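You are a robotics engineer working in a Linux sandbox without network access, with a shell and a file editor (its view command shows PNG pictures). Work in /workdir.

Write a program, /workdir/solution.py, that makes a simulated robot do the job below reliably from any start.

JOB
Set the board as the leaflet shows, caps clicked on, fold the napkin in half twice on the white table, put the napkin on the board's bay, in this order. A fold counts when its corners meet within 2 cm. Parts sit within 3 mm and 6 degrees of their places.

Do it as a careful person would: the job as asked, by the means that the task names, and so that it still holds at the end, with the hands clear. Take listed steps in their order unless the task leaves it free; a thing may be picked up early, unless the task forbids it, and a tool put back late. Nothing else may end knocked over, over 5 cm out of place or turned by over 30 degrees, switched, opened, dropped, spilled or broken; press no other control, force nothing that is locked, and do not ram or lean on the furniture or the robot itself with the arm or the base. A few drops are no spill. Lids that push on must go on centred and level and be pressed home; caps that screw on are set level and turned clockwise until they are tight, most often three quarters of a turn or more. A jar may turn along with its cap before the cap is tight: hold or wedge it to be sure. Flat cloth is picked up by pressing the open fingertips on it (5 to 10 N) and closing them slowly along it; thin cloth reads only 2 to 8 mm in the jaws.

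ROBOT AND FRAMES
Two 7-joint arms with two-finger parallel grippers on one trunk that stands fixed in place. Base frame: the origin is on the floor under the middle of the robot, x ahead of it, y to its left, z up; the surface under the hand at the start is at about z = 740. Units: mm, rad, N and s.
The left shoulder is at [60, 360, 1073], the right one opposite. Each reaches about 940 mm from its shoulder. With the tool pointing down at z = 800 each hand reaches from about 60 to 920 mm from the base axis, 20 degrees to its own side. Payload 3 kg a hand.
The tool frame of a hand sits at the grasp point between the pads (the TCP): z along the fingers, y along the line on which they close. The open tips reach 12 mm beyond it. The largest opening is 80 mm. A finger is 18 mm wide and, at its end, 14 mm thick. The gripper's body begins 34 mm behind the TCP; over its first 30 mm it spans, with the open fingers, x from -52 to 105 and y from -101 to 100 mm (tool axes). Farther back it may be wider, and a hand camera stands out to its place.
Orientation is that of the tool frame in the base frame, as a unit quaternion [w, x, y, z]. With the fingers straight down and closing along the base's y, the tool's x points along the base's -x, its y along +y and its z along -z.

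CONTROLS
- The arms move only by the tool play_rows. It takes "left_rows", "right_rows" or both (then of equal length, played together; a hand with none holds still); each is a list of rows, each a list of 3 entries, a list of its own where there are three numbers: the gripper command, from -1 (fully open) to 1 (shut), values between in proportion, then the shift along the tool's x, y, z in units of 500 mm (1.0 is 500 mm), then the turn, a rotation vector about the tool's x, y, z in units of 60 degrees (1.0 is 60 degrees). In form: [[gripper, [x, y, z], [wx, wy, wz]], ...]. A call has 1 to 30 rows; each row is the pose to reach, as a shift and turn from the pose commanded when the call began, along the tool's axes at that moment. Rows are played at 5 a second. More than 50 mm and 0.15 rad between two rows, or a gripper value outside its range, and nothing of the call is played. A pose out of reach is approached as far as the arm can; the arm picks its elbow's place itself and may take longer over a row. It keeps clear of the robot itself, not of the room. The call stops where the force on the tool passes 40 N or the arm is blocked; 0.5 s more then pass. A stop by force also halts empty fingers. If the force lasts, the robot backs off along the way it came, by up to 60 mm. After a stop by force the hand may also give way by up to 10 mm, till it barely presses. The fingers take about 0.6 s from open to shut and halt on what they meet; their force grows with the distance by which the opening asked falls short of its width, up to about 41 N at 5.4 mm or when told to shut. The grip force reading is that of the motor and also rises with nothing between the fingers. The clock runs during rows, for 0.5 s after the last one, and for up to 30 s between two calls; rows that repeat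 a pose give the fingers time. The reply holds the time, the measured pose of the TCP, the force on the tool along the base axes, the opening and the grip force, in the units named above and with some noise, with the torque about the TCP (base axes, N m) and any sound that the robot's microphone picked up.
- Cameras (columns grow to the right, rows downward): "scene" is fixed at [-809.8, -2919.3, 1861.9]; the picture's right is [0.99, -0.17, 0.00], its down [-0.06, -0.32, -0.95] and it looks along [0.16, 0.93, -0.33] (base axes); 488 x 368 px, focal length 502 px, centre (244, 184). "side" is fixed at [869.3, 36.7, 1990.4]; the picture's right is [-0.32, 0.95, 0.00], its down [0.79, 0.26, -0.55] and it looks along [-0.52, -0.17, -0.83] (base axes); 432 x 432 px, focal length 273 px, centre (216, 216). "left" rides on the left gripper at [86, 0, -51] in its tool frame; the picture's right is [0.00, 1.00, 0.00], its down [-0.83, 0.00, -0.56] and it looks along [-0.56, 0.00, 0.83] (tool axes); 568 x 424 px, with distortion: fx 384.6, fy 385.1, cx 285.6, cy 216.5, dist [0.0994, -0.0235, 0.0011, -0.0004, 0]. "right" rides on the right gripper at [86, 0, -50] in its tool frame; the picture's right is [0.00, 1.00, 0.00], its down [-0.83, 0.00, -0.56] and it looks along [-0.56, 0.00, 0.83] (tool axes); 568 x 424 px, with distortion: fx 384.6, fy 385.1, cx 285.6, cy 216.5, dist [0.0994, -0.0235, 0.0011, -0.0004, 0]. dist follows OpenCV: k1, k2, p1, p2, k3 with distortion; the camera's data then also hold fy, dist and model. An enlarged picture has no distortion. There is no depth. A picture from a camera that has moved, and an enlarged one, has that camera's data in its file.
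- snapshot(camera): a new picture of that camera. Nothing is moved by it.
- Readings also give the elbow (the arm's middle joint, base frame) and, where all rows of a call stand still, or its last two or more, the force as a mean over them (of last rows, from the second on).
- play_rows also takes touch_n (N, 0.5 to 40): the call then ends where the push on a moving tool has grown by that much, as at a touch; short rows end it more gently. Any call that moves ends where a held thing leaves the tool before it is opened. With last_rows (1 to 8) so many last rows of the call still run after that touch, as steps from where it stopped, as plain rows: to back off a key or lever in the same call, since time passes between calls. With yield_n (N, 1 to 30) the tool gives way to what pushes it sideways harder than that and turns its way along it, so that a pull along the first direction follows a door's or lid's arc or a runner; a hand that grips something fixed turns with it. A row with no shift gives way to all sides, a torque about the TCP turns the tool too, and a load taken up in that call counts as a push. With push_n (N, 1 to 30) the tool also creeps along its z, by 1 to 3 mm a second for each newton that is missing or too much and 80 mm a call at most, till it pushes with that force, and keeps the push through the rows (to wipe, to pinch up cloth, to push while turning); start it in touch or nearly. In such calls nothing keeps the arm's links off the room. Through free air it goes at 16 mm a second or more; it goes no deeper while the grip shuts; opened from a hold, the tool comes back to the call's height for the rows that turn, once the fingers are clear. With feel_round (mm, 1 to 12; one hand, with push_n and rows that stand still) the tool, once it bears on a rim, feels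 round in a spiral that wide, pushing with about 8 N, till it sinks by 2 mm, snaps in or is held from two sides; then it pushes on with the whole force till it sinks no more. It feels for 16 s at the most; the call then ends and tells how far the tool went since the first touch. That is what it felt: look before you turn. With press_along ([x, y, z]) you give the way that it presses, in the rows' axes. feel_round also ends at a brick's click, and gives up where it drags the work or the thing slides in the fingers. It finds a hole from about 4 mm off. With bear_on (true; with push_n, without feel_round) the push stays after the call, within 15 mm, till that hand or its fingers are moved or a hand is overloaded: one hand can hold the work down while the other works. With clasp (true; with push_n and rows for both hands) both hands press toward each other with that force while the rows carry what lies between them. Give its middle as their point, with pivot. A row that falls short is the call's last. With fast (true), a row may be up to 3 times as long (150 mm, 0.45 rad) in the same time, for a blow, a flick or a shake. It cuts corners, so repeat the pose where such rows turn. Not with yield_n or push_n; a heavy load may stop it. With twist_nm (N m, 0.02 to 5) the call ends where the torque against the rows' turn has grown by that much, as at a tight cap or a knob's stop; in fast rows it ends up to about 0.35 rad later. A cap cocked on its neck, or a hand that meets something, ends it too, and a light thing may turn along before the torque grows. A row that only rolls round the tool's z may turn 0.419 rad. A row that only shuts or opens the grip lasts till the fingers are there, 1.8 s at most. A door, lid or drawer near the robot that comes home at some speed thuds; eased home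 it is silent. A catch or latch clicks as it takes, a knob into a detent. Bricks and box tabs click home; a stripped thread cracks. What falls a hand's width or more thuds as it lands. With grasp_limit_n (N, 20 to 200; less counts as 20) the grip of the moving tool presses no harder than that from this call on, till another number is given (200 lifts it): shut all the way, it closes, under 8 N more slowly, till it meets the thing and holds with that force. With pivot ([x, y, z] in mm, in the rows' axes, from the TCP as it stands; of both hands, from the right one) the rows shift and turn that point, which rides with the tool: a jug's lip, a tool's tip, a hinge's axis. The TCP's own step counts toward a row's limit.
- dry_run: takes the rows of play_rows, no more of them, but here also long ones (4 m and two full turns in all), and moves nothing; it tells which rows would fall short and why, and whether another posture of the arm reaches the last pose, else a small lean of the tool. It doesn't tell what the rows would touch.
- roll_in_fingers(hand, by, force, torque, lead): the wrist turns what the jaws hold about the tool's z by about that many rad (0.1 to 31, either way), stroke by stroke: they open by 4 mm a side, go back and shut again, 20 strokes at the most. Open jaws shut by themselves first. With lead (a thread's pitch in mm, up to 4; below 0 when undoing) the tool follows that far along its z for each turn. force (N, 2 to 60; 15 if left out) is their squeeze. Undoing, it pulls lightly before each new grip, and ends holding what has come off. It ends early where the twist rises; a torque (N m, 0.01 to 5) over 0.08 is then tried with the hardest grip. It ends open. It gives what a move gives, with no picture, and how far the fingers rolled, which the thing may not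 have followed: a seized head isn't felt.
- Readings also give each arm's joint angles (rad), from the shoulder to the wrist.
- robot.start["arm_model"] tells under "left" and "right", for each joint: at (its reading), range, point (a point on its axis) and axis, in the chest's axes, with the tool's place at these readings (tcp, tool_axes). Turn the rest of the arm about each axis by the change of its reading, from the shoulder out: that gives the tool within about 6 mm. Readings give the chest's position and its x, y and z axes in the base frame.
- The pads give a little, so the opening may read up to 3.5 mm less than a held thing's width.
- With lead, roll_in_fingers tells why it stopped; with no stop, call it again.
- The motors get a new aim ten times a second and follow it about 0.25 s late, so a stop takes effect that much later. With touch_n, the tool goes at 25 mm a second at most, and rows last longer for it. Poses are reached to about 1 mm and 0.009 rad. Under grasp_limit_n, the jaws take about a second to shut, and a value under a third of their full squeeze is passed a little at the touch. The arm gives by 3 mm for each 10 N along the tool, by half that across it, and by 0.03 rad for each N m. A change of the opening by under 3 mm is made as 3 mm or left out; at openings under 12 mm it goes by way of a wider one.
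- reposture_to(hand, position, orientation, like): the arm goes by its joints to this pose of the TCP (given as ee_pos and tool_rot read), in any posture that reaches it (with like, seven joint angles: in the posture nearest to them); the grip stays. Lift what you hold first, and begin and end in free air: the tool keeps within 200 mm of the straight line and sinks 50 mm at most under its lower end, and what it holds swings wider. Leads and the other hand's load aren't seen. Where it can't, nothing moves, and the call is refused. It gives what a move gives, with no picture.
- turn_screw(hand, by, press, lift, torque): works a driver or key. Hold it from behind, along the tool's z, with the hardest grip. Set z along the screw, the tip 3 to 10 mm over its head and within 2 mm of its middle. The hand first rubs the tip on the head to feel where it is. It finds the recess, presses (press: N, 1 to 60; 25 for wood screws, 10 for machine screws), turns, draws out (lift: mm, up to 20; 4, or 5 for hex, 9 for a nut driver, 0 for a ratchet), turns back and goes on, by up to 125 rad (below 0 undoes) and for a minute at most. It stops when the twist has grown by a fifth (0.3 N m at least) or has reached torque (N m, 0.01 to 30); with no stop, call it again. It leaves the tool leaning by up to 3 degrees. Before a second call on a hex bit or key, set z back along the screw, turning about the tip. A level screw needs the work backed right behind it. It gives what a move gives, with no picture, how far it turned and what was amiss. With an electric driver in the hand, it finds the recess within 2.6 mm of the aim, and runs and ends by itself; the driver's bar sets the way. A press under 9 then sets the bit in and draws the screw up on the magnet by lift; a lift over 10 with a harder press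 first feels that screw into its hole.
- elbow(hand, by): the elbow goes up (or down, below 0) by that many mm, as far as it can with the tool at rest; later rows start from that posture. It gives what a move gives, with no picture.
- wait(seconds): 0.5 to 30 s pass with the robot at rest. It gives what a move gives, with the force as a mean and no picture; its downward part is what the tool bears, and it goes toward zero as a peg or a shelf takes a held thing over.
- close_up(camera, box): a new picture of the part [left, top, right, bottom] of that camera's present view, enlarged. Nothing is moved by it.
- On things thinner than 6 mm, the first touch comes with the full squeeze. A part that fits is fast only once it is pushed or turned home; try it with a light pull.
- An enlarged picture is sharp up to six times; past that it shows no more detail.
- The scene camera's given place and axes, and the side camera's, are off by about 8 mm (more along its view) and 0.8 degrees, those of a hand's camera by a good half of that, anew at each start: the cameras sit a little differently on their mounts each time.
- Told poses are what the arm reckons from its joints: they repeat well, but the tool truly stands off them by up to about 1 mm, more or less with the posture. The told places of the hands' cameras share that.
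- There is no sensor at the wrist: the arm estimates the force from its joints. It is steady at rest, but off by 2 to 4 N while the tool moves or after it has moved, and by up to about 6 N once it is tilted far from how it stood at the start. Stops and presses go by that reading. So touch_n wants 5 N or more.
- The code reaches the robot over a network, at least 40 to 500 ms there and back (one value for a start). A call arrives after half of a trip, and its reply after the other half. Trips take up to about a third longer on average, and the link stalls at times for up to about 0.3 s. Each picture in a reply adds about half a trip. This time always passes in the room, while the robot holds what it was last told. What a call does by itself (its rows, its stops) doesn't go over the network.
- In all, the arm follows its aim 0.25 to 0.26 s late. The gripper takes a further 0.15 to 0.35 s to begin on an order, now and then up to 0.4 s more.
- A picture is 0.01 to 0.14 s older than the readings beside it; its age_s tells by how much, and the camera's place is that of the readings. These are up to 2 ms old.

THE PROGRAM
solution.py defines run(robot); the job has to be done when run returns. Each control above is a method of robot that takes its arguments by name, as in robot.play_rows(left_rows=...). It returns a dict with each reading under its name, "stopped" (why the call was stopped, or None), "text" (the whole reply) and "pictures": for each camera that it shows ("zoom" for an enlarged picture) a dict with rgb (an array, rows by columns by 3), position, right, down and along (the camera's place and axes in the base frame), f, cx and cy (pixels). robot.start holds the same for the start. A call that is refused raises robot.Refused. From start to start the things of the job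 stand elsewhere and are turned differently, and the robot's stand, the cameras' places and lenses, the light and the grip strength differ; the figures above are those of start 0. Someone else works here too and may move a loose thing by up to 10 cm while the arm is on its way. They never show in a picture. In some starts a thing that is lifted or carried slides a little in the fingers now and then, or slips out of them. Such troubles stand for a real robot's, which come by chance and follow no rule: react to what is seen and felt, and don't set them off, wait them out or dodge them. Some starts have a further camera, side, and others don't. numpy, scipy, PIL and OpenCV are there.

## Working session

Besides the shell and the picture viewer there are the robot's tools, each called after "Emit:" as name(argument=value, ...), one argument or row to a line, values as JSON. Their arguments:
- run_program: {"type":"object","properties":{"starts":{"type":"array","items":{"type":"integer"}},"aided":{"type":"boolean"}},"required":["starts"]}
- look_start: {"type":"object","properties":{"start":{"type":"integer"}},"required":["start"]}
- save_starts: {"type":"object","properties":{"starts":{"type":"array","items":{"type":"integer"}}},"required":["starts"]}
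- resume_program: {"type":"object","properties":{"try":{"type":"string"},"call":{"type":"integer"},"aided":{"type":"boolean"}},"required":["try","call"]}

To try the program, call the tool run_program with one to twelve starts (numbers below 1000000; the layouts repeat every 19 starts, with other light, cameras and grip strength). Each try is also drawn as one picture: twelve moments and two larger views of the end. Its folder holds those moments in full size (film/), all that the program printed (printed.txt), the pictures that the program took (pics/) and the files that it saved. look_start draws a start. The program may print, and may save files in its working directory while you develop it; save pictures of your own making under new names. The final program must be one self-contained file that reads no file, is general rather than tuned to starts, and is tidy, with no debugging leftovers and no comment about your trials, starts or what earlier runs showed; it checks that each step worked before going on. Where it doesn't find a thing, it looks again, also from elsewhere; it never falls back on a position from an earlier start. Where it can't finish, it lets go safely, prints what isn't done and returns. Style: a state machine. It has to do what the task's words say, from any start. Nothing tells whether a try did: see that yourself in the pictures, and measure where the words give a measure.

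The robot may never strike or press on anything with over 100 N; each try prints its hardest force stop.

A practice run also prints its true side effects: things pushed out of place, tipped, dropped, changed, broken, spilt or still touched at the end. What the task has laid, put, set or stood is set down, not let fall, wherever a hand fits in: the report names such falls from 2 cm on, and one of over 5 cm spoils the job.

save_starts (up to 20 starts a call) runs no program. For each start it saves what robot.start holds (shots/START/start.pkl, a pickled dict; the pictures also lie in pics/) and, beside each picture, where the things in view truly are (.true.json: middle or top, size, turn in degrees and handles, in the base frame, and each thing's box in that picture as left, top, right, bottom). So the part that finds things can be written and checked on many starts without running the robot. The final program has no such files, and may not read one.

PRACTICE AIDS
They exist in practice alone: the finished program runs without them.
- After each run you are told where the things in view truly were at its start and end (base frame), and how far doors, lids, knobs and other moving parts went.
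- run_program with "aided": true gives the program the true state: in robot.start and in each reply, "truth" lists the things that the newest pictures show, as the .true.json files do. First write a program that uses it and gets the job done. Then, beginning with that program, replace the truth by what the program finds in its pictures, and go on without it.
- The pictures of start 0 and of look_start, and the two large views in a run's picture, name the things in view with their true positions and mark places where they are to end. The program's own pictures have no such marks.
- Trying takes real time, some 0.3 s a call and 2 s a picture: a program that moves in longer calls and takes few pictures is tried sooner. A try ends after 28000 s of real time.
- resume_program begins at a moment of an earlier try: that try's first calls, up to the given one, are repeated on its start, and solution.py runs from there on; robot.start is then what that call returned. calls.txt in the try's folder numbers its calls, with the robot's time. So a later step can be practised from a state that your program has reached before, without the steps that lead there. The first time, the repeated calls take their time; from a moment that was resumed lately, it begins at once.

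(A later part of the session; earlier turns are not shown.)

```bash
cd /workdir; cat src/80_folding.py; cat build.sh h_mix.py h_var.py debug.py st.sh
```

```text
# ---------------------------------------------------------------- folding the napkin

class Folding(Workplace):
    """The states that fold the napkin and bring it to the bay. Each move ends with a look at the napkin."""

    def expect(self, middle, angle, size):
        """Say how the napkin should lie now; its x axis points from the first fold to the open edge."""
        self.napkin = Outline(None, vec(*middle[:2], TABLE), angle, size * vec(1, 1))
        return self.look_at_napkin

    def look_at_napkin(self):
        """Look from above till all of the napkin has been seen, and go on according to how it lies."""
        if self.napkin is None:
            self.expect(on_board(self.board, -45, 300), self.board[2], NAPKIN)
        near, angle, views = self.napkin.middle, self.napkin.angle, []
        for x, y in [(0, 0)] + [(x, y) for y in (0, 150, -150) for x in (-100, 100)]:
            views.append(self.look("left", near + vec(x, y, 0), 400 if views else 190 + 0.75 * self.napkin.size.max()))
            napkin = napkin_outline(views, self.whites["left"], near, ground(self.board, near) + 3, angle)
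            if napkin and napkin.whole:
                break
        else:
            raise Failed("the napkin is not to be seen")
        self.napkin = napkin
        self.note = (napkin.middle[:2], napkin.angle, napkin.size, napkin.area / napkin.size.prod())
        x, y = in_board_axes(self.board, napkin.middle) - BAY_MIDDLE
        if napkin.fits(NAPKIN + 7, 12):
            return self.pinch_middle
        if napkin.fits(vec(NAPKIN / 2 + 2, NAPKIN + 4), 14):
            return self.pinch_end
        if not napkin.fits(NAPKIN / 2 + 3, 20):
            raise Failed("the napkin is not folded true")
        if np.hypot(x, y) < 40:
            self.home.append("napkin")
            return self.check_board
        if abs(napkin.angle - self.board[2] - 135) > 8 or abs(x) > 15 or not 232 < y < 290:
            return self.turn_napkin
        return self.pinch_corner

    def bear_on(self, poses, opening, force):
        """Set the open fingertips down on the cloth and press, if it still lies as it was seen."""
        arms = self.arms
        arms.openings.update({hand: opening for hand in poses})
        for above, step in ((40, 45), (7, 17)):
            arms.follow({hand: [shifted(pose, above * UP)] for hand, pose in poses.items()}, step=step)
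        if not all(lies_as_seen(self.view(hand), self.whites[hand], self.napkin) for hand in poses):
            raise Failed("the napkin is not where it was seen")
        arms.follow({hand: [pose] for hand, pose in poses.items()}, step=3)
        arms.grip(list(poses), *[opening] * 4, push_n=force, grasp_limit_n=200)

    def sweep(self, way, force, last):
        """Close the left hand along the cloth, while the finger ahead keeps it pinned."""
        arms = self.arms
        start, first = arms.pose("left"), arms.openings["left"]
        openings = np.repeat(np.linspace(first, 12, 9)[1:], 2)
        for _ in range(5):
            poses = [at_height(shifted(start, way * (first - opening) / 2), arms.pose("left")[2]) for opening in openings]
            stop = arms.play({"left": arms.rows("left", poses, openings)}, push_n=force)
            openings = openings[openings < arms.width("left") + 1]
            if "passed its limit" not in stop or not len(openings):
                break
        arms.grip_pushing("left", force, last, last)

    def side_by_side(self, middle, angle, z, apart=232):
        """Poses of both hands on a line across the napkin, closing along the angle, cameras outward."""
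        return {hand: pose_of(vec(*middle[:2], z) + side * apart / 2 * level(angle + 90), angle - side * 90)
                for hand, side in zip(HANDS, (-1, 1))}

    def move_both(self, middle, angle, z, step):
        paths = {hand: [pose] for hand, pose in self.side_by_side(middle, angle, z).items()}
        self.arms.follow(paths, step=step, cloth=True)

    def pinch_middle(self):
        """Pinch up the napkin's middle line with both hands."""
        arms, napkin = self.arms, self.napkin
        middle = np.mean([napkin.corner(direction) for direction in (45, 135, 225, 315)], 0)
        above = self.side_by_side(middle, napkin.angle, TABLE + 200, 260)
        self.travel("left", above["left"])
        arms.move("right", above["right"])
        self.bear_on(self.side_by_side(middle, napkin.angle, TIPS_DOWN), self.P["w1"], 10)
        arms.grip_pushing(HANDS, 10, 0, 0)
        self.note = ([arms.width(hand) for hand in HANDS],)
        if not all(1 < arms.width(hand) < 4.6 for hand in HANDS):
            arms.grip_pushing(HANDS, 5, 20, 40, 54, 60)
            raise Failed("the fingers did not take one clean pleat")
        self.move_both(middle, napkin.angle, TIPS_DOWN + HANG + 21, 12)
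        return self.first_fold

    def first_fold(self):
        """Lay down the napkin that hangs by its middle, drawing the fold towards the robot."""
        angle, end = self.board[2], on_board(self.board, np.clip(430 - self.board[0], -115, -45), 290)
        self.move_both(end + 1.35 * HANG * level(angle), angle, TIPS_DOWN + HANG + 21, 6)
        self.move_both(end, angle, TIPS_DOWN + 5, 10.5)
        self.arms.grip(HANDS, 30, OPEN, OPEN)
        self.move_both(end, angle, TABLE + 180, 36)
        return self.expect(end + 50 * level(angle), angle, vec(NAPKIN / 2, NAPKIN))

    def pinch_end(self):
        """Take both layers of the folded napkin's left end."""
        left, right = self.napkin.corner(45), self.napkin.corner(-45)
        along = unit(left - right)
        point = left + 63 * np.cross(UP, along) + (5 - 53 / 2) * along
        pose = at_height(pose_of(point, heading(along) - 90, 0, -1.2), TIPS_DOWN)
        self.travel("left", shifted(pose, 60 * UP))
        self.bear_on({"left": pose}, 53, 8)
        self.sweep(-along, 8, 4)
        self.note = (self.arms.width("left"),)
        if not 4.5 < self.arms.width("left") < 7.8:
            self.undo_sweep(-along, 53)
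            raise Failed("the fingers did not take both layers cleanly")
        return self.second_fold

    def undo_sweep(self, way, opening):
        start = self.arms.pose("left")
        openings = np.linspace(12, opening + 8, 10)
        poses = [shifted(start, -way * (width - 12) / 2) for width in openings]
        self.arms.play({"left": self.arms.rows("left", poses, openings)}, push_n=5)
        self.arms.openings["left"] = opening + 8

    def second_fold(self):
        """Carry that end over in an arc, lay it on the other end, and smooth the corners down."""
        arms, napkin = self.arms, self.napkin
        left, right = napkin.corner(45), napkin.corner(-45)
        along, start = unit(left - right), arms.pose("left")
        angle, radius = heading(along) - 90, (start[:3] - (left + right) / 2) @ along
        arc = [pose_of(vec(*start[:2], TIPS_DOWN + 1 + 12 * t) + 0.9 * radius * np.sin(np.pi * t) * UP
                       - (radius + self.P["over"] / 2) * (1 - np.cos(np.pi * t)) * along, angle)
               for t in np.linspace(0, 1, 25)[1:]]
        self.expect(napkin.point(0, -NAPKIN / 4), angle, NAPKIN / 2)
        arms.move("left", *arc, cloth=True)
        arms.grip("left", 20, 40, 40)
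        arms.shift("left", 70 * UP, step=20)
        corner = at_height(pose_of(right + 16 * along + 15 * np.cross(UP, along), angle - 90), TIPS_DOWN + 4)
        arms.openings["left"] = 30
        arms.move("left", shifted(corner, 43 * UP))
        arms.move("left", corner, step=8)
        arms.grip("left", *[30] * 4, push_n=5)
        arms.shift("left", 60 * UP, step=8)
        return self.look_at_napkin

    def turn_napkin(self):
        """Press on the napkin and slide it round till its closed corner, where all layers join, faces the bay."""
        arms, napkin = self.arms, self.napkin
        goal, angle = on_board(self.board, BAY_MIDDLE[0], 250), self.board[2] + 135
        swing = angle - napkin.angle
        pose = pose_of(napkin.point(0, 0, TIPS_DOWN + 4), -swing / 2)
        self.travel("left", shifted(pose, 60 * UP))
        self.bear_on({"left": pose}, 60, 8)
        arms.move("left", pose_of(vec(*goal[:2], arms.pose("left")[2]), swing / 2), step=5, push_n=8)
        arms.shift("left", 70 * UP, step=20)
        return self.expect(goal, angle, NAPKIN / 2)

    def pinch_corner(self):
        """Take all four layers at the closed corner."""
        napkin = self.napkin
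        back = level(napkin.angle - 45)
        depth = napkin.border @ back[:2]
        tip = vec(*napkin.border[abs(depth - depth.min() - 22) < 3].mean(0), TIPS_DOWN + 3) - 22 * back
        inside, opening = self.P["ins"], self.P["ins"] + 14
        pose = pose_of(tip + (inside - opening / 2) * back, napkin.angle - 135)
        self.travel("left", shifted(pose, 60 * UP))
        self.bear_on({"left": pose}, opening, self.P["f"])
        self.sweep(back, self.P["f"], 0)
        self.note = (self.arms.width("left"),)
        if not 2.2 < self.arms.width("left") < self.P["most"]:
            self.undo_sweep(back, opening)
            raise Failed("the fingers did not take the corner cleanly")
        return self.drag_into_bay

    def drag_into_bay(self):
        """Lift that corner over the board's rim and draw the rest after it, so that the layers trail alike."""
        arms, start = self.arms, self.arms.pose("left")
        z, back = self.P["z"], level(self.board[2] + 90)
        end = pose_of(on_board(self.board, BAY_MIDDLE[0], -60, z), self.board[2])
        self.probe("pinched")
        arms.move("left", at_height(shifted(start, -8 * back), z), step=8, cloth=True)
        self.probe("lifted")
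        arms.move("left", shifted(end, 25 * back), step=10, cloth=True)
        arms.move("left", at_height(end, BAY_FLOOR + 19), step=6, cloth=True)
        self.probe("down")
        arms.grip("left", 18, 30, 30)
        arms.shift("left", 80 * UP, step=20)
        return self.expect(on_board(self.board, *BAY_MIDDLE), self.napkin.angle, NAPKIN / 2)


#!/bin/bash
# build.sh final | build.sh [hook files]
cd /workdir; cat src/*.py > core.py
if [ "$1" = final ]; then cp core.py solution.py; else
python - "$@" <<'P'
import sys,re
s=open('core.py').read(); names=''.join('return self.%s\n'%n for n in set(re.findall(r'return self\.(\w+)\n',s)))
open('solution.py','w').write(s+'\nSOURCE = %r\n'%names+open('debug.py').read()+''.join(open(f).read() for f in sys.argv[1:]))
P
fi; python -c "import solution"
def HOOK(job):
    var = dict(VAR.get(variant(), {})); log('PARAM', var); mode = var.pop('mode', 'cloth')
    job.P = {**Job.P, **BASE, **var}
    if mode == 'full': return
    if mode == 'cloth':
        def survey():
            job.home = list(PARTS); job.surveyed = True
            B = job.board
            job.fixed = leaflet_obstacles(vec(B[0] + 240, B[1] + 25, 0), 12) + [Obstacle(on_board(B, 0, -600), TABLE + 112, (600, 480), B[2]), Obstacle(on_board(B, 300, 300), TABLE + 112, (150, 400), B[2])]
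            return job.look_at_napkin
        job.survey = survey
        job.check_board = lambda: None
        recover = job.recover
        job.recover = lambda: recover() if job.tries['trouble'] < 4 else None
        return
    survey0 = job.survey
    def survey():
        n = survey0(); job.home = [p for p in PARTS if p not in mode.split()]
        return n
    job.survey = survey
    job.check_board = lambda: None
    recover = job.recover
    job.recover = lambda: recover() if job.tries['trouble'] < 4 else None
BASE = dict()
VAR = {760 + n: dict(mode='full', ins=[36, 32][k % 2]) for k, n in enumerate([3, 5, 7, 8, 9, 10, 16, 12, 18, 2, 13, 15])}


# ---- development only
import builtins, pickle, time, traceback, os, re
np.set_printoptions(suppress=True, precision=1, linewidth=220)
def log(*a):
    with open('log.txt', 'a') as f: builtins.print(*a, file=f)
def variant():
    m = re.search(r'start(\d+)', os.getcwd()); return int(m.group(1)) if m else -1
class Spy:
    def __init__(s, r): s.r = r; s.start = r.start; s.Refused = r.Refused; s.n = 0; s.t0 = time.time(); s.job = None; s.truth = {}; s.state = ''
    def __getattr__(s, name):
        def call(**k):
            o = getattr(s.r, name)(**k)
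            T = {t['name']: t for t in o.get('truth', [])}; s.truth.update(T)
            if name in ('snapshot', 'close_up'):
                s.n += 1; j = s.job
                o['state'] = {a: b for a, b in j.arms.reading.items() if a not in ('pictures', 'truth', 'text')}; o['cam'] = k['camera']
                o['job'] = dict(state=s.state, mounts=j.mounts, whites=j.whites, board=j.board, places={k: (v.foot, v.axis) for k, v in j.places.items()}, held=j.held and (j.held.foot, j.held.axis), part=j.part and j.part.name, poses={h: j.arms.pose(h) for h in HANDS})
                pickle.dump(o, open('snap%03d.pkl' % s.n, 'wb')); t = T.get(FULL.get(j.part and j.part.name))
                log('  SHOT', s.n, k['camera'], s.state, *([t['centre'], 'tilt', t.get('tilt')] if t else []), *([np.int32(T['napkin']['own_corners']).tolist()] if 'napkin' in T and len(j.home) >= 7 else []))
            elif name == 'dry_run':
                if 'every row' not in o['text']: log('  dry', o['text'][:200])
            else:
                hs = [h for h in HANDS if h + '_rows' in k or k.get('hand') == h]
                log('  t=%.1f' % o['time'], [len(k.get(h + '_rows', [])) for h in hs][:1], {a: b for a, b in k.items() if 'rows' not in a} or '', *[f"{h[0]} {o[h+'_ee_pos']} F={o[h+'_contact_force']} T={o[h+'_torque']} w={o[h+'_grip_width']} gf={o[h+'_gripper_force']}" for h in hs], *(['STOP ' + o['stopped']] if o['stopped'] else []))
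                for l in o['text'].split('\n'):
                    if not l.startswith(('time', 'left_', 'right_', 'chest', 'right joints', 'left joints', 'stopped', 'stops so')): log('     >', l)
            return o
        return call
FULL = {'cup': 'copper cup', 'carafe': 'small carafe', 'stopper': 'carafe stopper', 'glass': 'small martini glass', 'dish': 'olive dish', 'atomiser': 'vermouth atomiser', 'cap': 'atomiser cap'}
STATES = re.findall(r'return self\.(\w+)\n', SOURCE) + ['find_board', 'recover', 'finish', 'check_board', 'look_at_napkin', 'choose']
def wrap(name):
    f = getattr(Job, name)
    def g(self):
        spy = self.arms.robot; spy.state = name; self.note = ''
        log('STATE', name, self.part.name if self.part else '', 't=%.0f real=%.0f' % (self.arms.reading['time'], time.time() - spy.t0))
        try: n = f(self)
        except Exception as e: log('FAIL', name, repr(e), self.note); raise
        if name == 'calibrate': log('NOTE', self.board, {h: m.round() for h, m in self.mounts.items()})
        if name == 'survey': log('NOTE', {k: np.int32(v.foot[:2].round()).tolist() for k, v in self.places.items()}, [(o.middle[:2].round().tolist(), np.round(o.half).tolist(), round(o.angle)) for o in self.fixed[:1] + self.fixed[17:]])
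        if name == 'choose' and n.__name__ == 'approach': log('NOTE', self.part.name, self.plan.hand, self.plan.pick[:5], self.plan.put[:5], self.plan.final, '%.0f' % self.plan.cost)
        if not isinstance(self.note, str) or self.note: log('NOTE', name, self.part and self.part.name, *[np.round(v, 2).tolist() if not isinstance(v, str) else v for v in (self.note if isinstance(self.note, tuple) else [self.note])])
        return n
    g.__name__ = name; setattr(Job, name, g)
for _n in set(STATES):
    if callable(getattr(Job, _n, None)): wrap(_n)
def run(robot):
    spy = Spy(robot); spy.job = Job(spy)
    try: HOOK(spy.job); spy.job.run()
    except Exception: log(traceback.format_exc()); builtins.print(traceback.format_exc()[-500:])
def probe(self, tag): log('PROBE', tag); self.arms.picture('left')
Job.probe = probe
def HOOK(job): pass
#!/bin/bash
# st.sh RUNPREFIX [regex]
for d in runs/$1*; do echo "== $d"; grep -E "${2:-NOTE|FAIL|>}" $d/log.txt | cut -c1-${3:-200}; done
```

```bash
cd /workdir; ./st.sh 040_start763 "NOTE|FAIL" 220 | head -60; ls runs/040_start763 | head -8; cat runs/040_start763/printed.txt | head -20
```

```text
== runs/040_start763
NOTE [664.  -59.6  -0. ] {'right': array([-3., -3.,  3., -3.,  4., -4.,  9.]), 'left': array([-2., -2., -5., -2.,  7.,  5.,  1.])}
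NOTE {'cup': [834, 103], 'carafe': [847, -213], 'stopper': [716, 207], 'glass': [856, 406], 'dish': [632, -212], 'cap': [865, -131], 'atomiser': [540, -227]} [([1022.0, -24.0], [99.0, 222.0], 8), ([690.0, 526.0], [53.0, 
NOTE cup left [834.5 103.5 770.  -23.3  21. ] [599.  -59.6 783.  -37.9  21. ] False 29
NOTE approach cup [0.27, 0.04, 0.0] 0.57
NOTE grasp cup [0.69, 0.0, 0.0] 0.6
NOTE align cup [5.78, 1.39, 5.81] 0.12 firm [0.16, 0.26, 0.06] 0.35 slid [1.03, 0.19, -0.1] -0.78 0.38
NOTE set_down cup [-0.18, -0.06, 0.56]
NOTE inspect cup [-0.91, -0.39, 0.0] 0.54
NOTE cup right [598.1 -59.9 783.   29.1   0. ] [ 789.  -121.6  783.    -1.9    0. ] True 2
NOTE approach cup [-1.63, -0.9, 0.0] 0.51
NOTE grasp cup [0.31, 0.65, 0.0] 0.49
NOTE align cup [6.16, -1.93, 0.63] 0.46 firm [-0.01, -0.02, -0.04] 0.04 slid [-1.25, 0.27, -7.84] 0.16 0.08
NOTE set_down cup [0.27, -0.37, 20.86]
NOTE align cup [-0.02, -0.35, 0.21] 0.43 firm [0.01, 0.07, 0.05] 0.03 slid [-1.9, 0.17, -6.26] 1.36 0.08
NOTE set_down cup [0.53, -0.47, 1.37]
FAIL inspect Failed('the cup did not stay where it was put') (array([-2.6,  4.1,  0. ]), 0.1916461690186184)
NOTE search cup 0.35 [782.96, -117.84, 785.46] [0.98, 0.02, -0.22]
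NOTE examine cup 0.38 [781.51, -117.96, 785.44] [0.97, 0.04, -0.26] 0.28 [783.98, -117.85, 784.39] [-0.97, 0.04, 0.24] 0.27 [757.82, -145.77, 788.48] [0.02, -1.0, 0.05]
NOTE cup right [ 790.2 -117.6  783.1    2.2    5. ] [613.  -58.5 781.   28.6  19.8] False 92
NOTE approach cup [0.08, -0.32, -0.11] 0.52
NOTE grasp cup [0.27, 0.27, -0.06] 0.46
NOTE align cup [1.56, 10.03, -0.52] 0.04 firm [0.15, -0.1, 0.45] 0.58 slid [0.03, -0.05, -0.01] -0.04 0.57
NOTE set_down cup [0.44, -0.63, -0.44]
NOTE examine cup 0.39 [604.34, -64.6, 779.98] [0.88, 0.47, 0.05] 0.28 [605.55, -64.39, 779.98] [-0.89, -0.44, 0.05] 0.27 [640.39, -63.15, 779.98] [-0.14, 0.99, 0.05]
NOTE cup left [612.3 -60.3 780.4  28.3 -45. ] [605.4 -64.7 785.8  -3.   35.6] False 42
NOTE approach cup [-1.12, 0.78, -0.0] 0.29
NOTE grasp cup [0.58, 0.23, -0.12] 0.42
NOTE align cup [4.04, -0.59, 0.5] 0.41 firm [0.07, -0.23, -0.69] 0.47 slid [0.1, -0.26, -2.43] 3.32 0.61
NOTE set_down cup [-0.09, -0.83, -2.51]
NOTE examine cup 0.56 [600.96, -65.65, 774.0] [0.0, 0.0, 1.0] 0.46 [601.98, -65.44, 774.0] [-0.0, -0.0, -1.0] 0.31 [624.35, -83.29, 779.98] [-0.81, 0.58, 0.05]
NOTE cup right [601.  -65.7 783.   28.6   7. ] [ 796.  -122.   783.    -2.1    7. ] True 3
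NOTE approach cup [-1.32, -0.36, 0.0] 0.54
NOTE grasp cup [0.19, 0.24, 0.0] 0.53
NOTE align cup [0.3, 0.38, -0.17] 0.62 firm [0.2, -0.46, 0.21] 0.22 slid [0.93, -0.59, 0.21] 0.03 0.3
NOTE set_down cup [-0.09, -0.34, 0.51]
NOTE inspect cup [-0.21, -0.09, 0.0] 0.59
NOTE carafe right [ 846.6 -213.5  818.    10.6   14. ] [ 796.  -122.1  835.    17.9   14. ] True 4
NOTE approach carafe [-0.6, -0.22, 0.0] 0.42
NOTE grasp carafe [0.0, 0.19, 0.0] 0.4
NOTE align carafe [0.85, 1.2, -0.35] 0.66 [0.19, -0.25, 0.0] 0.39 firm [0.29, -1.06, 0.24] 0.34 slid [0.93, -1.05, 0.66] -1.04 0.39
NOTE set_down carafe [0.82, -0.02, 0.15]
NOTE inspect carafe [0.79, 1.0, 0.0] 0.43
NOTE examine stopper 0.3 [715.55, 207.33, 752.0] [0.0, 0.0, 1.0] 0.2 [716.97, 207.33, 751.0] [0.94, -0.35, 0.0] 0.18 [716.8, 207.05, 751.0] [-0.91, 0.43, 0.0]
NOTE stopper left [715.5 207.3 760.  -13.1   0. ] [606.3 -60.6 773.  -37.6   0. ] False 22
NOTE approach stopper [0.41, -0.04, 0.0] 0.28
NOTE grasp stopper [0.59, 0.15, 0.0] 0.29
NOTE align stopper [0.39, -0.0, 0.11] 0.1 firm [0.1, 0.17, 0.26] 0.35 slid [-0.33, 0.11, 0.52] 0.44 0.37
NOTE set_down stopper [-0.17, -0.34, -0.44]
NOTE inspect stopper [-0.82, 0.18, 0.0] 0.3
NOTE stopper right [605.4 -60.4 773.   28.8   7. ] [ 797.1 -121.   854.    18.     7. ] True 10
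NOTE approach stopper [-1.32, -0.31, 0.0] 0.34
NOTE grasp stopper [0.11, 0.0, 0.0] 0.27
NOTE align stopper [-0.19, -0.29, 0.01] 0.63 [-0.35, -0.44, 0.0] 0.42 firm [0.09, -0.37, 0.19] 0.41 slid [1.45, -0.54, -0.21] -1.62 0.44
NOTE set_down stopper [0.58, 0.61, 1.49]
NOTE inspect stopper [1.21, 0.79, 0.0] 0.48
NOTE inspect stopper [-1.21, -0.21, 0.0] 0.43
NOTE glass left [855.9 406.  838.    3.3  14. ] [795.7   5.2 851.  -25.7  14. ] True 5
NOTE approach glass [-2.24, -0.64, 0.0] 0.52
NOTE grasp glass [-0.11, -0.09, 0.0] 0.41
calls.txt
film
film.png
log.txt
pics
printed.txt
snap001.pkl
snap002.pkl
inspect: the cup did not stay where it was put
carry: the left hand cannot reach its goal
fetch: no hand gets at the cap
fetch: no hand gets at the cap
fetch: no hand gets at the cap
fetch: no hand gets at the cap
fetch: no hand gets at the cap
fetch: no hand gets at the cap
Not done: cap, napkin.
```

```bash
cd /workdir; cat sn.py cp.py; ls runs/040_start763/*.png runs/040_start763/film; ls runs | tail -15
```

```text
# helpers for looking at snapshots of the real program
import pickle, glob, numpy as np, cv2, sys
from core import *
np.set_printoptions(suppress=True, precision=1, linewidth=220)
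def snap(run, n):
    d = glob.glob(f'runs/{run}*')[0] if '_start' not in run else f'runs/{run}'
    return pickle.load(open(f'{d}/snap{n:03d}.pkl', 'rb'))
def pic(o): return o['pictures'].get(o['cam']) or o['pictures']['zoom']
def view_of(o, mount=None): return View(pic(o), o['job']['mounts'][o['cam']] if mount is None else mount)
def dots(img, view, pts, col=(0,255,0), s=1):
    for p in view.project(pts):
        if abs(p).max() < 1e4: cv2.circle(img, (int((p[0]+.5)*s*16-8), int((p[1]+.5)*s*16-8)), 12, col, -1, cv2.LINE_AA, 4)
    return img
def canvas(view, s=1): return cv2.resize(np.uint8(view.rgb), None, fx=s, fy=s, interpolation=cv2.INTER_CUBIC)
def sheet(imgs, cols, out='v/a.png', s=1):
    h = max(i.shape[0] for i in imgs); w = max(i.shape[1] for i in imgs)
    rows = -(-len(imgs)//cols); S = np.zeros((rows*h, cols*w, 3), np.uint8)
    for k, i in enumerate(imgs): S[k//cols*h:k//cols*h+i.shape[0], k%cols*w:k%cols*w+i.shape[1]] = i
    if s != 1: S = cv2.resize(S, None, fx=s, fy=s, interpolation=cv2.INTER_AREA)
    cv2.imwrite(out, S[..., ::-1])
def label(img, t): cv2.putText(img, str(t), (4, 18), 0, 0.6, (255, 255, 0), 2); cv2.putText(img, str(t), (4, 18), 0, 0.6, (0, 0, 0), 1); return img
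if __name__ == '__main__':
    run, cols, s = sys.argv[1], int(sys.argv[2]), float(sys.argv[3])
    sheet([label(pic(snap(run, int(n)))['rgb'].copy(), n) for n in sys.argv[4:]], cols, s=s)
# crops round a true part: python cp.py name half_mm RUN:n ...
from sn import *
ims=[]
for a in sys.argv[3:]:
    r,n=a.split(':'); o=snap(r,int(n)); v=view_of(o)
    t=[t for t in o['truth'] if sys.argv[1] in t['name']]
    if not t: continue
    m=np.array(t[0]['centre']); h=int(float(sys.argv[2])*v.scale(m)); p=np.int32(v.project(m))
    im=cv2.copyMakeBorder(np.uint8(v.rgb),h,h,h,h,0)[p[1]:p[1]+2*h,p[0]:p[0]+2*h]
    ims.append(label(cv2.resize(im,(240,240),interpolation=cv2.INTER_CUBIC),a[-6:]+' %d'%t[0].get('tilt',0)))
sheet(ims,min(6,len(ims)))
runs/040_start763/film.png

runs/040_start763/film:
00_0s.png
01_38s.png
02_59s.png
03_97s.png
04_138s.png
05_186s.png
06_260s.png
07_328s.png
08_454s.png
09_625s.png
10_693s.png
11_784s.png
039_start746
039_start748
040_start762
040_start763
040_start765
040_start767
040_start768
040_start769
040_start770
040_start772
040_start773
040_start775
040_start776
040_start778
x022_start253
```

```bash
cd /workdir; ./st.sh 040_start763 "NOTE|FAIL" 260 | sed -n '2,3p;60,100p'; grep -n -A14 "cup right \[598" runs/040_start763/log.txt | cut -c1-220; grep -n -A40 "NOTE grasp cup \[0.31" runs/040_start763/log.txt | cut -c1-220
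```

```text
NOTE [664.  -59.6  -0. ] {'right': array([-3., -3.,  3., -3.,  4., -4.,  9.]), 'left': array([-2., -2., -5., -2.,  7.,  5.,  1.])}
NOTE {'cup': [834, 103], 'carafe': [847, -213], 'stopper': [716, 207], 'glass': [856, 406], 'dish': [632, -212], 'cap': [865, -131], 'atomiser': [540, -227]} [([1022.0, -24.0], [99.0, 222.0], 8), ([690.0, 526.0], [53.0, 185.0], 90), ([811.0, 207.0], [52.0, 20.
NOTE grasp glass [-0.11, -0.09, 0.0] 0.41
FAIL carry Failed('the left hand cannot reach its goal') 
NOTE align glass [0.0, 0.0, 0.0] 0.0 firm [-0.14, 0.03, -0.02] 0.24 slid [1.16, -0.15, 0.03] -0.65 0.27
NOTE set_down glass [-0.41, -0.02, -0.02]
NOTE inspect glass [0.21, -0.3, 0.0] 0.5
NOTE glass left [853.8 405.  838.    3.2   7. ] [606.1 -60.9 851.  -37.6   7. ] False 25
NOTE approach glass [0.18, -0.09, 0.0] 0.5
NOTE grasp glass [-0.31, 0.0, 0.0] 0.43
NOTE align glass [0.39, -0.83, 0.35] 0.63 firm [-0.13, -0.77, -0.1] 0.24 slid [1.5, -0.63, -0.05] -1.21 0.25
NOTE set_down glass [0.26, 0.09, 0.1]
NOTE inspect glass [0.39, -0.09, 0.0] 0.46
NOTE glass right [606.5 -61.  851.   28.7  14. ] [795.7   5.2 851.   26.4  14. ] True 6
NOTE approach glass [-1.01, -0.69, 0.0] 0.44
NOTE grasp glass [-0.19, -0.15, 0.0] 0.42
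NOTE align glass [-0.07, -0.25, 0.18] 0.58 firm [0.04, 0.17, 0.09] 0.34 slid [0.33, 0.3, 2.01] -0.27 0.4
NOTE set_down glass [-0.27, 0.46, 9.29]
NOTE align glass [-0.07, 0.21, 0.04] 0.62 firm [0.42, 0.44, 0.24] 0.36 slid [0.85, 0.43, 0.33] -0.94 0.41
NOTE set_down glass [0.57, 0.83, 1.41]
NOTE inspect glass [-0.11, -0.3, 0.0] 0.49
NOTE dish right [ 631.5 -212.1  765.    49.5    0. ] [736.9 -55.  778.    4.3   0. ] True 14
NOTE approach dish [-0.49, -0.9, 0.0] 0.61
NOTE grasp dish [-0.3, -0.19, 0.0] 0.52
NOTE align dish [-0.33, -1.88, 0.4] 0.68 firm [0.28, -0.93, 0.44] 0.38 slid [1.55, -0.61, 1.04] 1.2 0.43
NOTE set_down dish [0.24, 0.08, 0.44]
NOTE inspect dish [-0.39, -0.39, 0.0] 0.43
NOTE atomiser right [ 540.5 -227.1  789.    15.5    0. ] [ 729.5 -135.5  802.    48.5    0. ] True 4
NOTE approach atomiser [-0.71, -0.81, 0.0] 0.47
NOTE grasp atomiser [-0.5, -0.35, 0.0] 0.43
NOTE align atomiser [0.38, 0.6, -0.11] 0.7 firm [0.03, -0.27, 0.06] 0.44 slid [-0.47, -0.2, 1.11] -0.97 0.47
NOTE set_down atomiser [-0.5, -0.06, 0.06]
NOTE inspect atomiser [-0.21, 0.79, 0.0] 0.41
NOTE examine cap 0.43 [865.26, -130.58, 752.0] [0.0, 0.0, 1.0] 0.34 [865.19, -130.88, 752.0] [-0.0, -0.0, -1.0] 0.3 [867.87, -128.71, 750.4] [-0.97, 0.24, 0.0]
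FAIL fetch Failed('no hand gets at the cap') 
FAIL fetch Failed('no hand gets at the cap') 
FAIL fetch Failed('no hand gets at the cap') 
FAIL fetch Failed('no hand gets at the cap') 
FAIL fetch Failed('no hand gets at the cap') 
FAIL fetch Failed('no hand gets at the cap') 
129:NOTE cup right [598.1 -59.9 783.   29.1   0. ] [ 789.  -121.6  783.    -1.9    0. ] True 2
130-STATE approach cup t=196 real=248
131-  t=200.6 [19]  r [598.2, -59.6, 868.7] F=[-0.9, 0.1, 0.4] T=[0.02, -0.21, -0.07] w=80.0 gf=0.2
132-  t=201.8 [2]  r [598.2, -59.7, 868.9] F=[-0.9, 0.1, 0.3] T=[0.01, -0.21, -0.07] w=80.0 gf=0.1
133-  SHOT 30 right approach [598.0, -60.0, 774.0] tilt 0
134-  t=203.7 [4]  r [598.4, -59.8, 867.6] F=[-0.9, 0.5, 0.6] T=[0.0, -0.19, -0.03] w=80.0 gf=0.1
135-NOTE approach cup [-1.63, -0.9, 0.0] 0.51
136-STATE grasp cup t=204 real=257
137-  t=205.0 [3]  r [596.3, -60.8, 824.6] F=[-2.0, 0.4, 1.0] T=[-0.1, -0.33, 0.01] w=71.0 gf=0.1
138-  SHOT 31 right grasp [598.0, -60.0, 774.0] tilt 0
139-  t=207.9 [9] {'touch_n': 8} r [596.9, -60.3, 782.7] F=[-1.1, 0.1, 1.3] T=[-0.03, -0.22, 0.06] w=71.0 gf=0.1
140-  t=210.0 [2] {'grasp_limit_n': 28} r [597.1, -60.6, 782.8] F=[-1.1, 0.6, 0.5] T=[-0.11, -0.2, 0.08] w=54.8 gf=30.8
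141-NOTE grasp cup [0.31, 0.65, 0.0] 0.49
142-STATE carry cup t=210 real=266
143-  t=211.2 [2]  r [597.3, -60.4, 795.1] F=[-1.1, -0.2, -1.2] T=[0.04, -0.2, -0.04] w=54.8 gf=30.9
141:NOTE grasp cup [0.31, 0.65, 0.0] 0.49
142-STATE carry cup t=210 real=266
143-  t=211.2 [2]  r [597.3, -60.4, 795.1] F=[-1.1, -0.2, -1.2] T=[0.04, -0.2, -0.04] w=54.8 gf=30.9
144-  t=214.9 [15]  r [787.9, -121.7, 814.0] F=[-1.1, -0.2, -1.0] T=[-0.03, -0.05, 0.0] w=53.5 gf=27.4
145-STATE align cup t=215 real=274
146-  t=216.0 [2]  r [788.0, -121.6, 814.3] F=[-1.1, -0.2, -1.0] T=[-0.04, -0.05, -0.01] w=53.5 gf=27.5
147-  SHOT 32 right align [766.0, -123.0, 803.0] tilt 62
148-NOTE align cup [6.16, -1.93, 0.63] 0.46 firm [-0.01, -0.02, -0.04] 0.04 slid [-1.25, 0.27, -7.84] 0.16 0.08
149-STATE set_down cup t=216 real=277
150-  t=218.2 [3] {'touch_n': 7} r [796.1, -122.7, 806.4] F=[-1.8, -0.8, -0.1] T=[0.08, -0.15, -0.01] w=53.5 gf=27.9
151-  t=219.5 [2] {'touch_n': 7} r [796.2, -122.5, 803.7] F=[-1.6, -1.8, 0.8] T=[0.17, -0.13, 0.03] w=53.5 gf=28.1 STOP stopped in row 2 (right hand): the force on the tool changed by as much as was asked; the commanded 
152-  t=220.6 [2]  r [796.1, -122.2, 813.0] F=[-1.5, -1.0, -1.5] T=[0.13, -0.18, -0.12] w=53.5 gf=27.5
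153-NOTE set_down cup [0.27, -0.37, 20.86]
154-STATE align cup t=221 real=287
155-  t=221.7 [2]  r [796.2, -122.2, 813.0] F=[-1.5, -1.0, -1.6] T=[0.13, -0.19, -0.12] w=53.5 gf=27.7
156-  SHOT 33 right align [774.0, -123.0, 802.0] tilt 62
157-NOTE align cup [-0.02, -0.35, 0.21] 0.43 firm [0.01, 0.07, 0.05] 0.03 slid [-1.9, 0.17, -6.26] 1.36 0.08
158-STATE set_down cup t=222 real=292
159-  t=223.6 [2] {'touch_n': 7} r [796.9, -122.3, 813.0] F=[-2.3, -0.9, -1.5] T=[0.1, -0.32, -0.06] w=53.5 gf=27.5
160-  t=224.8 [2] {'touch_n': 7} r [797.4, -122.2, 807.1] F=[-2.7, -1.1, -0.1] T=[0.07, -0.4, -0.07] w=53.5 gf=27.8
161-  t=226.0 [2] {'touch_n': 7} r [797.9, -122.0, 804.2] F=[-2.9, -1.1, 5.7] T=[-0.04, -0.13, -0.03] w=53.5 gf=28.0
162-  t=227.1 [2] {'touch_n': 7} r [798.8, -122.0, 803.2] F=[-0.9, -0.8, 9.5] T=[-0.06, -0.14, -0.02] w=53.5 gf=28.0
163-  t=228.2 [2] {'touch_n': 7} r [797.8, -122.4, 799.2] F=[-0.2, -0.8, 7.7] T=[-0.07, -0.17, -0.03] w=53.5 gf=27.8
164-  t=230.4 [7] {'touch_n': 5.5} r [797.7, -122.7, 790.5] F=[0.0, -1.0, 0.8] T=[-0.01, -0.18, 0.04] w=53.5 gf=27.6 STOP stopped in row 7 (right hand): the force on the tool changed by as much as was asked; the commande
165-NOTE set_down cup [0.53, -0.47, 1.37]
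166-STATE release cup t=230 real=314
167-  t=231.7 [2]  r [796.5, -122.7, 790.3] F=[0.0, -0.3, 0.5] T=[-0.02, -0.23, 0.02] w=65.8 gf=0.2
168-  t=233.4 [5]  r [796.8, -123.2, 832.5] F=[-0.1, -0.9, 0.2] T=[-0.01, -0.1, -0.03] w=65.5 gf=0.0
169-STATE inspect cup t=233 real=321
170-  t=234.9 [1]  r [796.0, -122.7, 867.7] F=[-1.6, 0.0, 0.7] T=[-0.05, -0.29, 0.07] w=79.5 gf=0.0
171-  t=236.0 [2]  r [796.0, -122.7, 867.6] F=[-1.6, 0.1, 0.7] T=[-0.06, -0.28, 0.06] w=79.5 gf=0.1
172-  SHOT 34 right inspect [783.0, -119.0, 785.0] tilt 107
173-FAIL inspect Failed('the cup did not stay where it was put') (array([-2.6,  4.1,  0. ]), 0.1916461690186184)
174-STATE recover cup t=236 real=326
175-  t=237.5 [2]  r [796.0, -122.7, 867.6] F=[-1.6, 0.0, 0.7] T=[-0.04, -0.28, 0.07] w=79.5 gf=0.2
176-  t=239.2 [5]  r [796.5, -122.5, 927.7] F=[0.1, 0.6, -1.3] T=[-0.1, -0.02, 0.1] w=79.5 gf=0.1
177-STATE choose cup t=239 real=330
178-STATE search cup t=239 real=330
179-  t=241.4 [7]  r [725.9, -100.8, 1012.2] F=[-0.2, 0.4, 0.7] T=[-0.06, -0.08, 0.02] w=79.5 gf=0.0
180-  t=242.5 [2]  r [725.9, -100.9, 1012.2] F=[-0.2, 0.4, 0.7] T=[-0.07, -0.1, 0.02] w=79.5 gf=0.0
181-  SHOT 35 right search [783.0, -119.0, 785.0] tilt 107
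```

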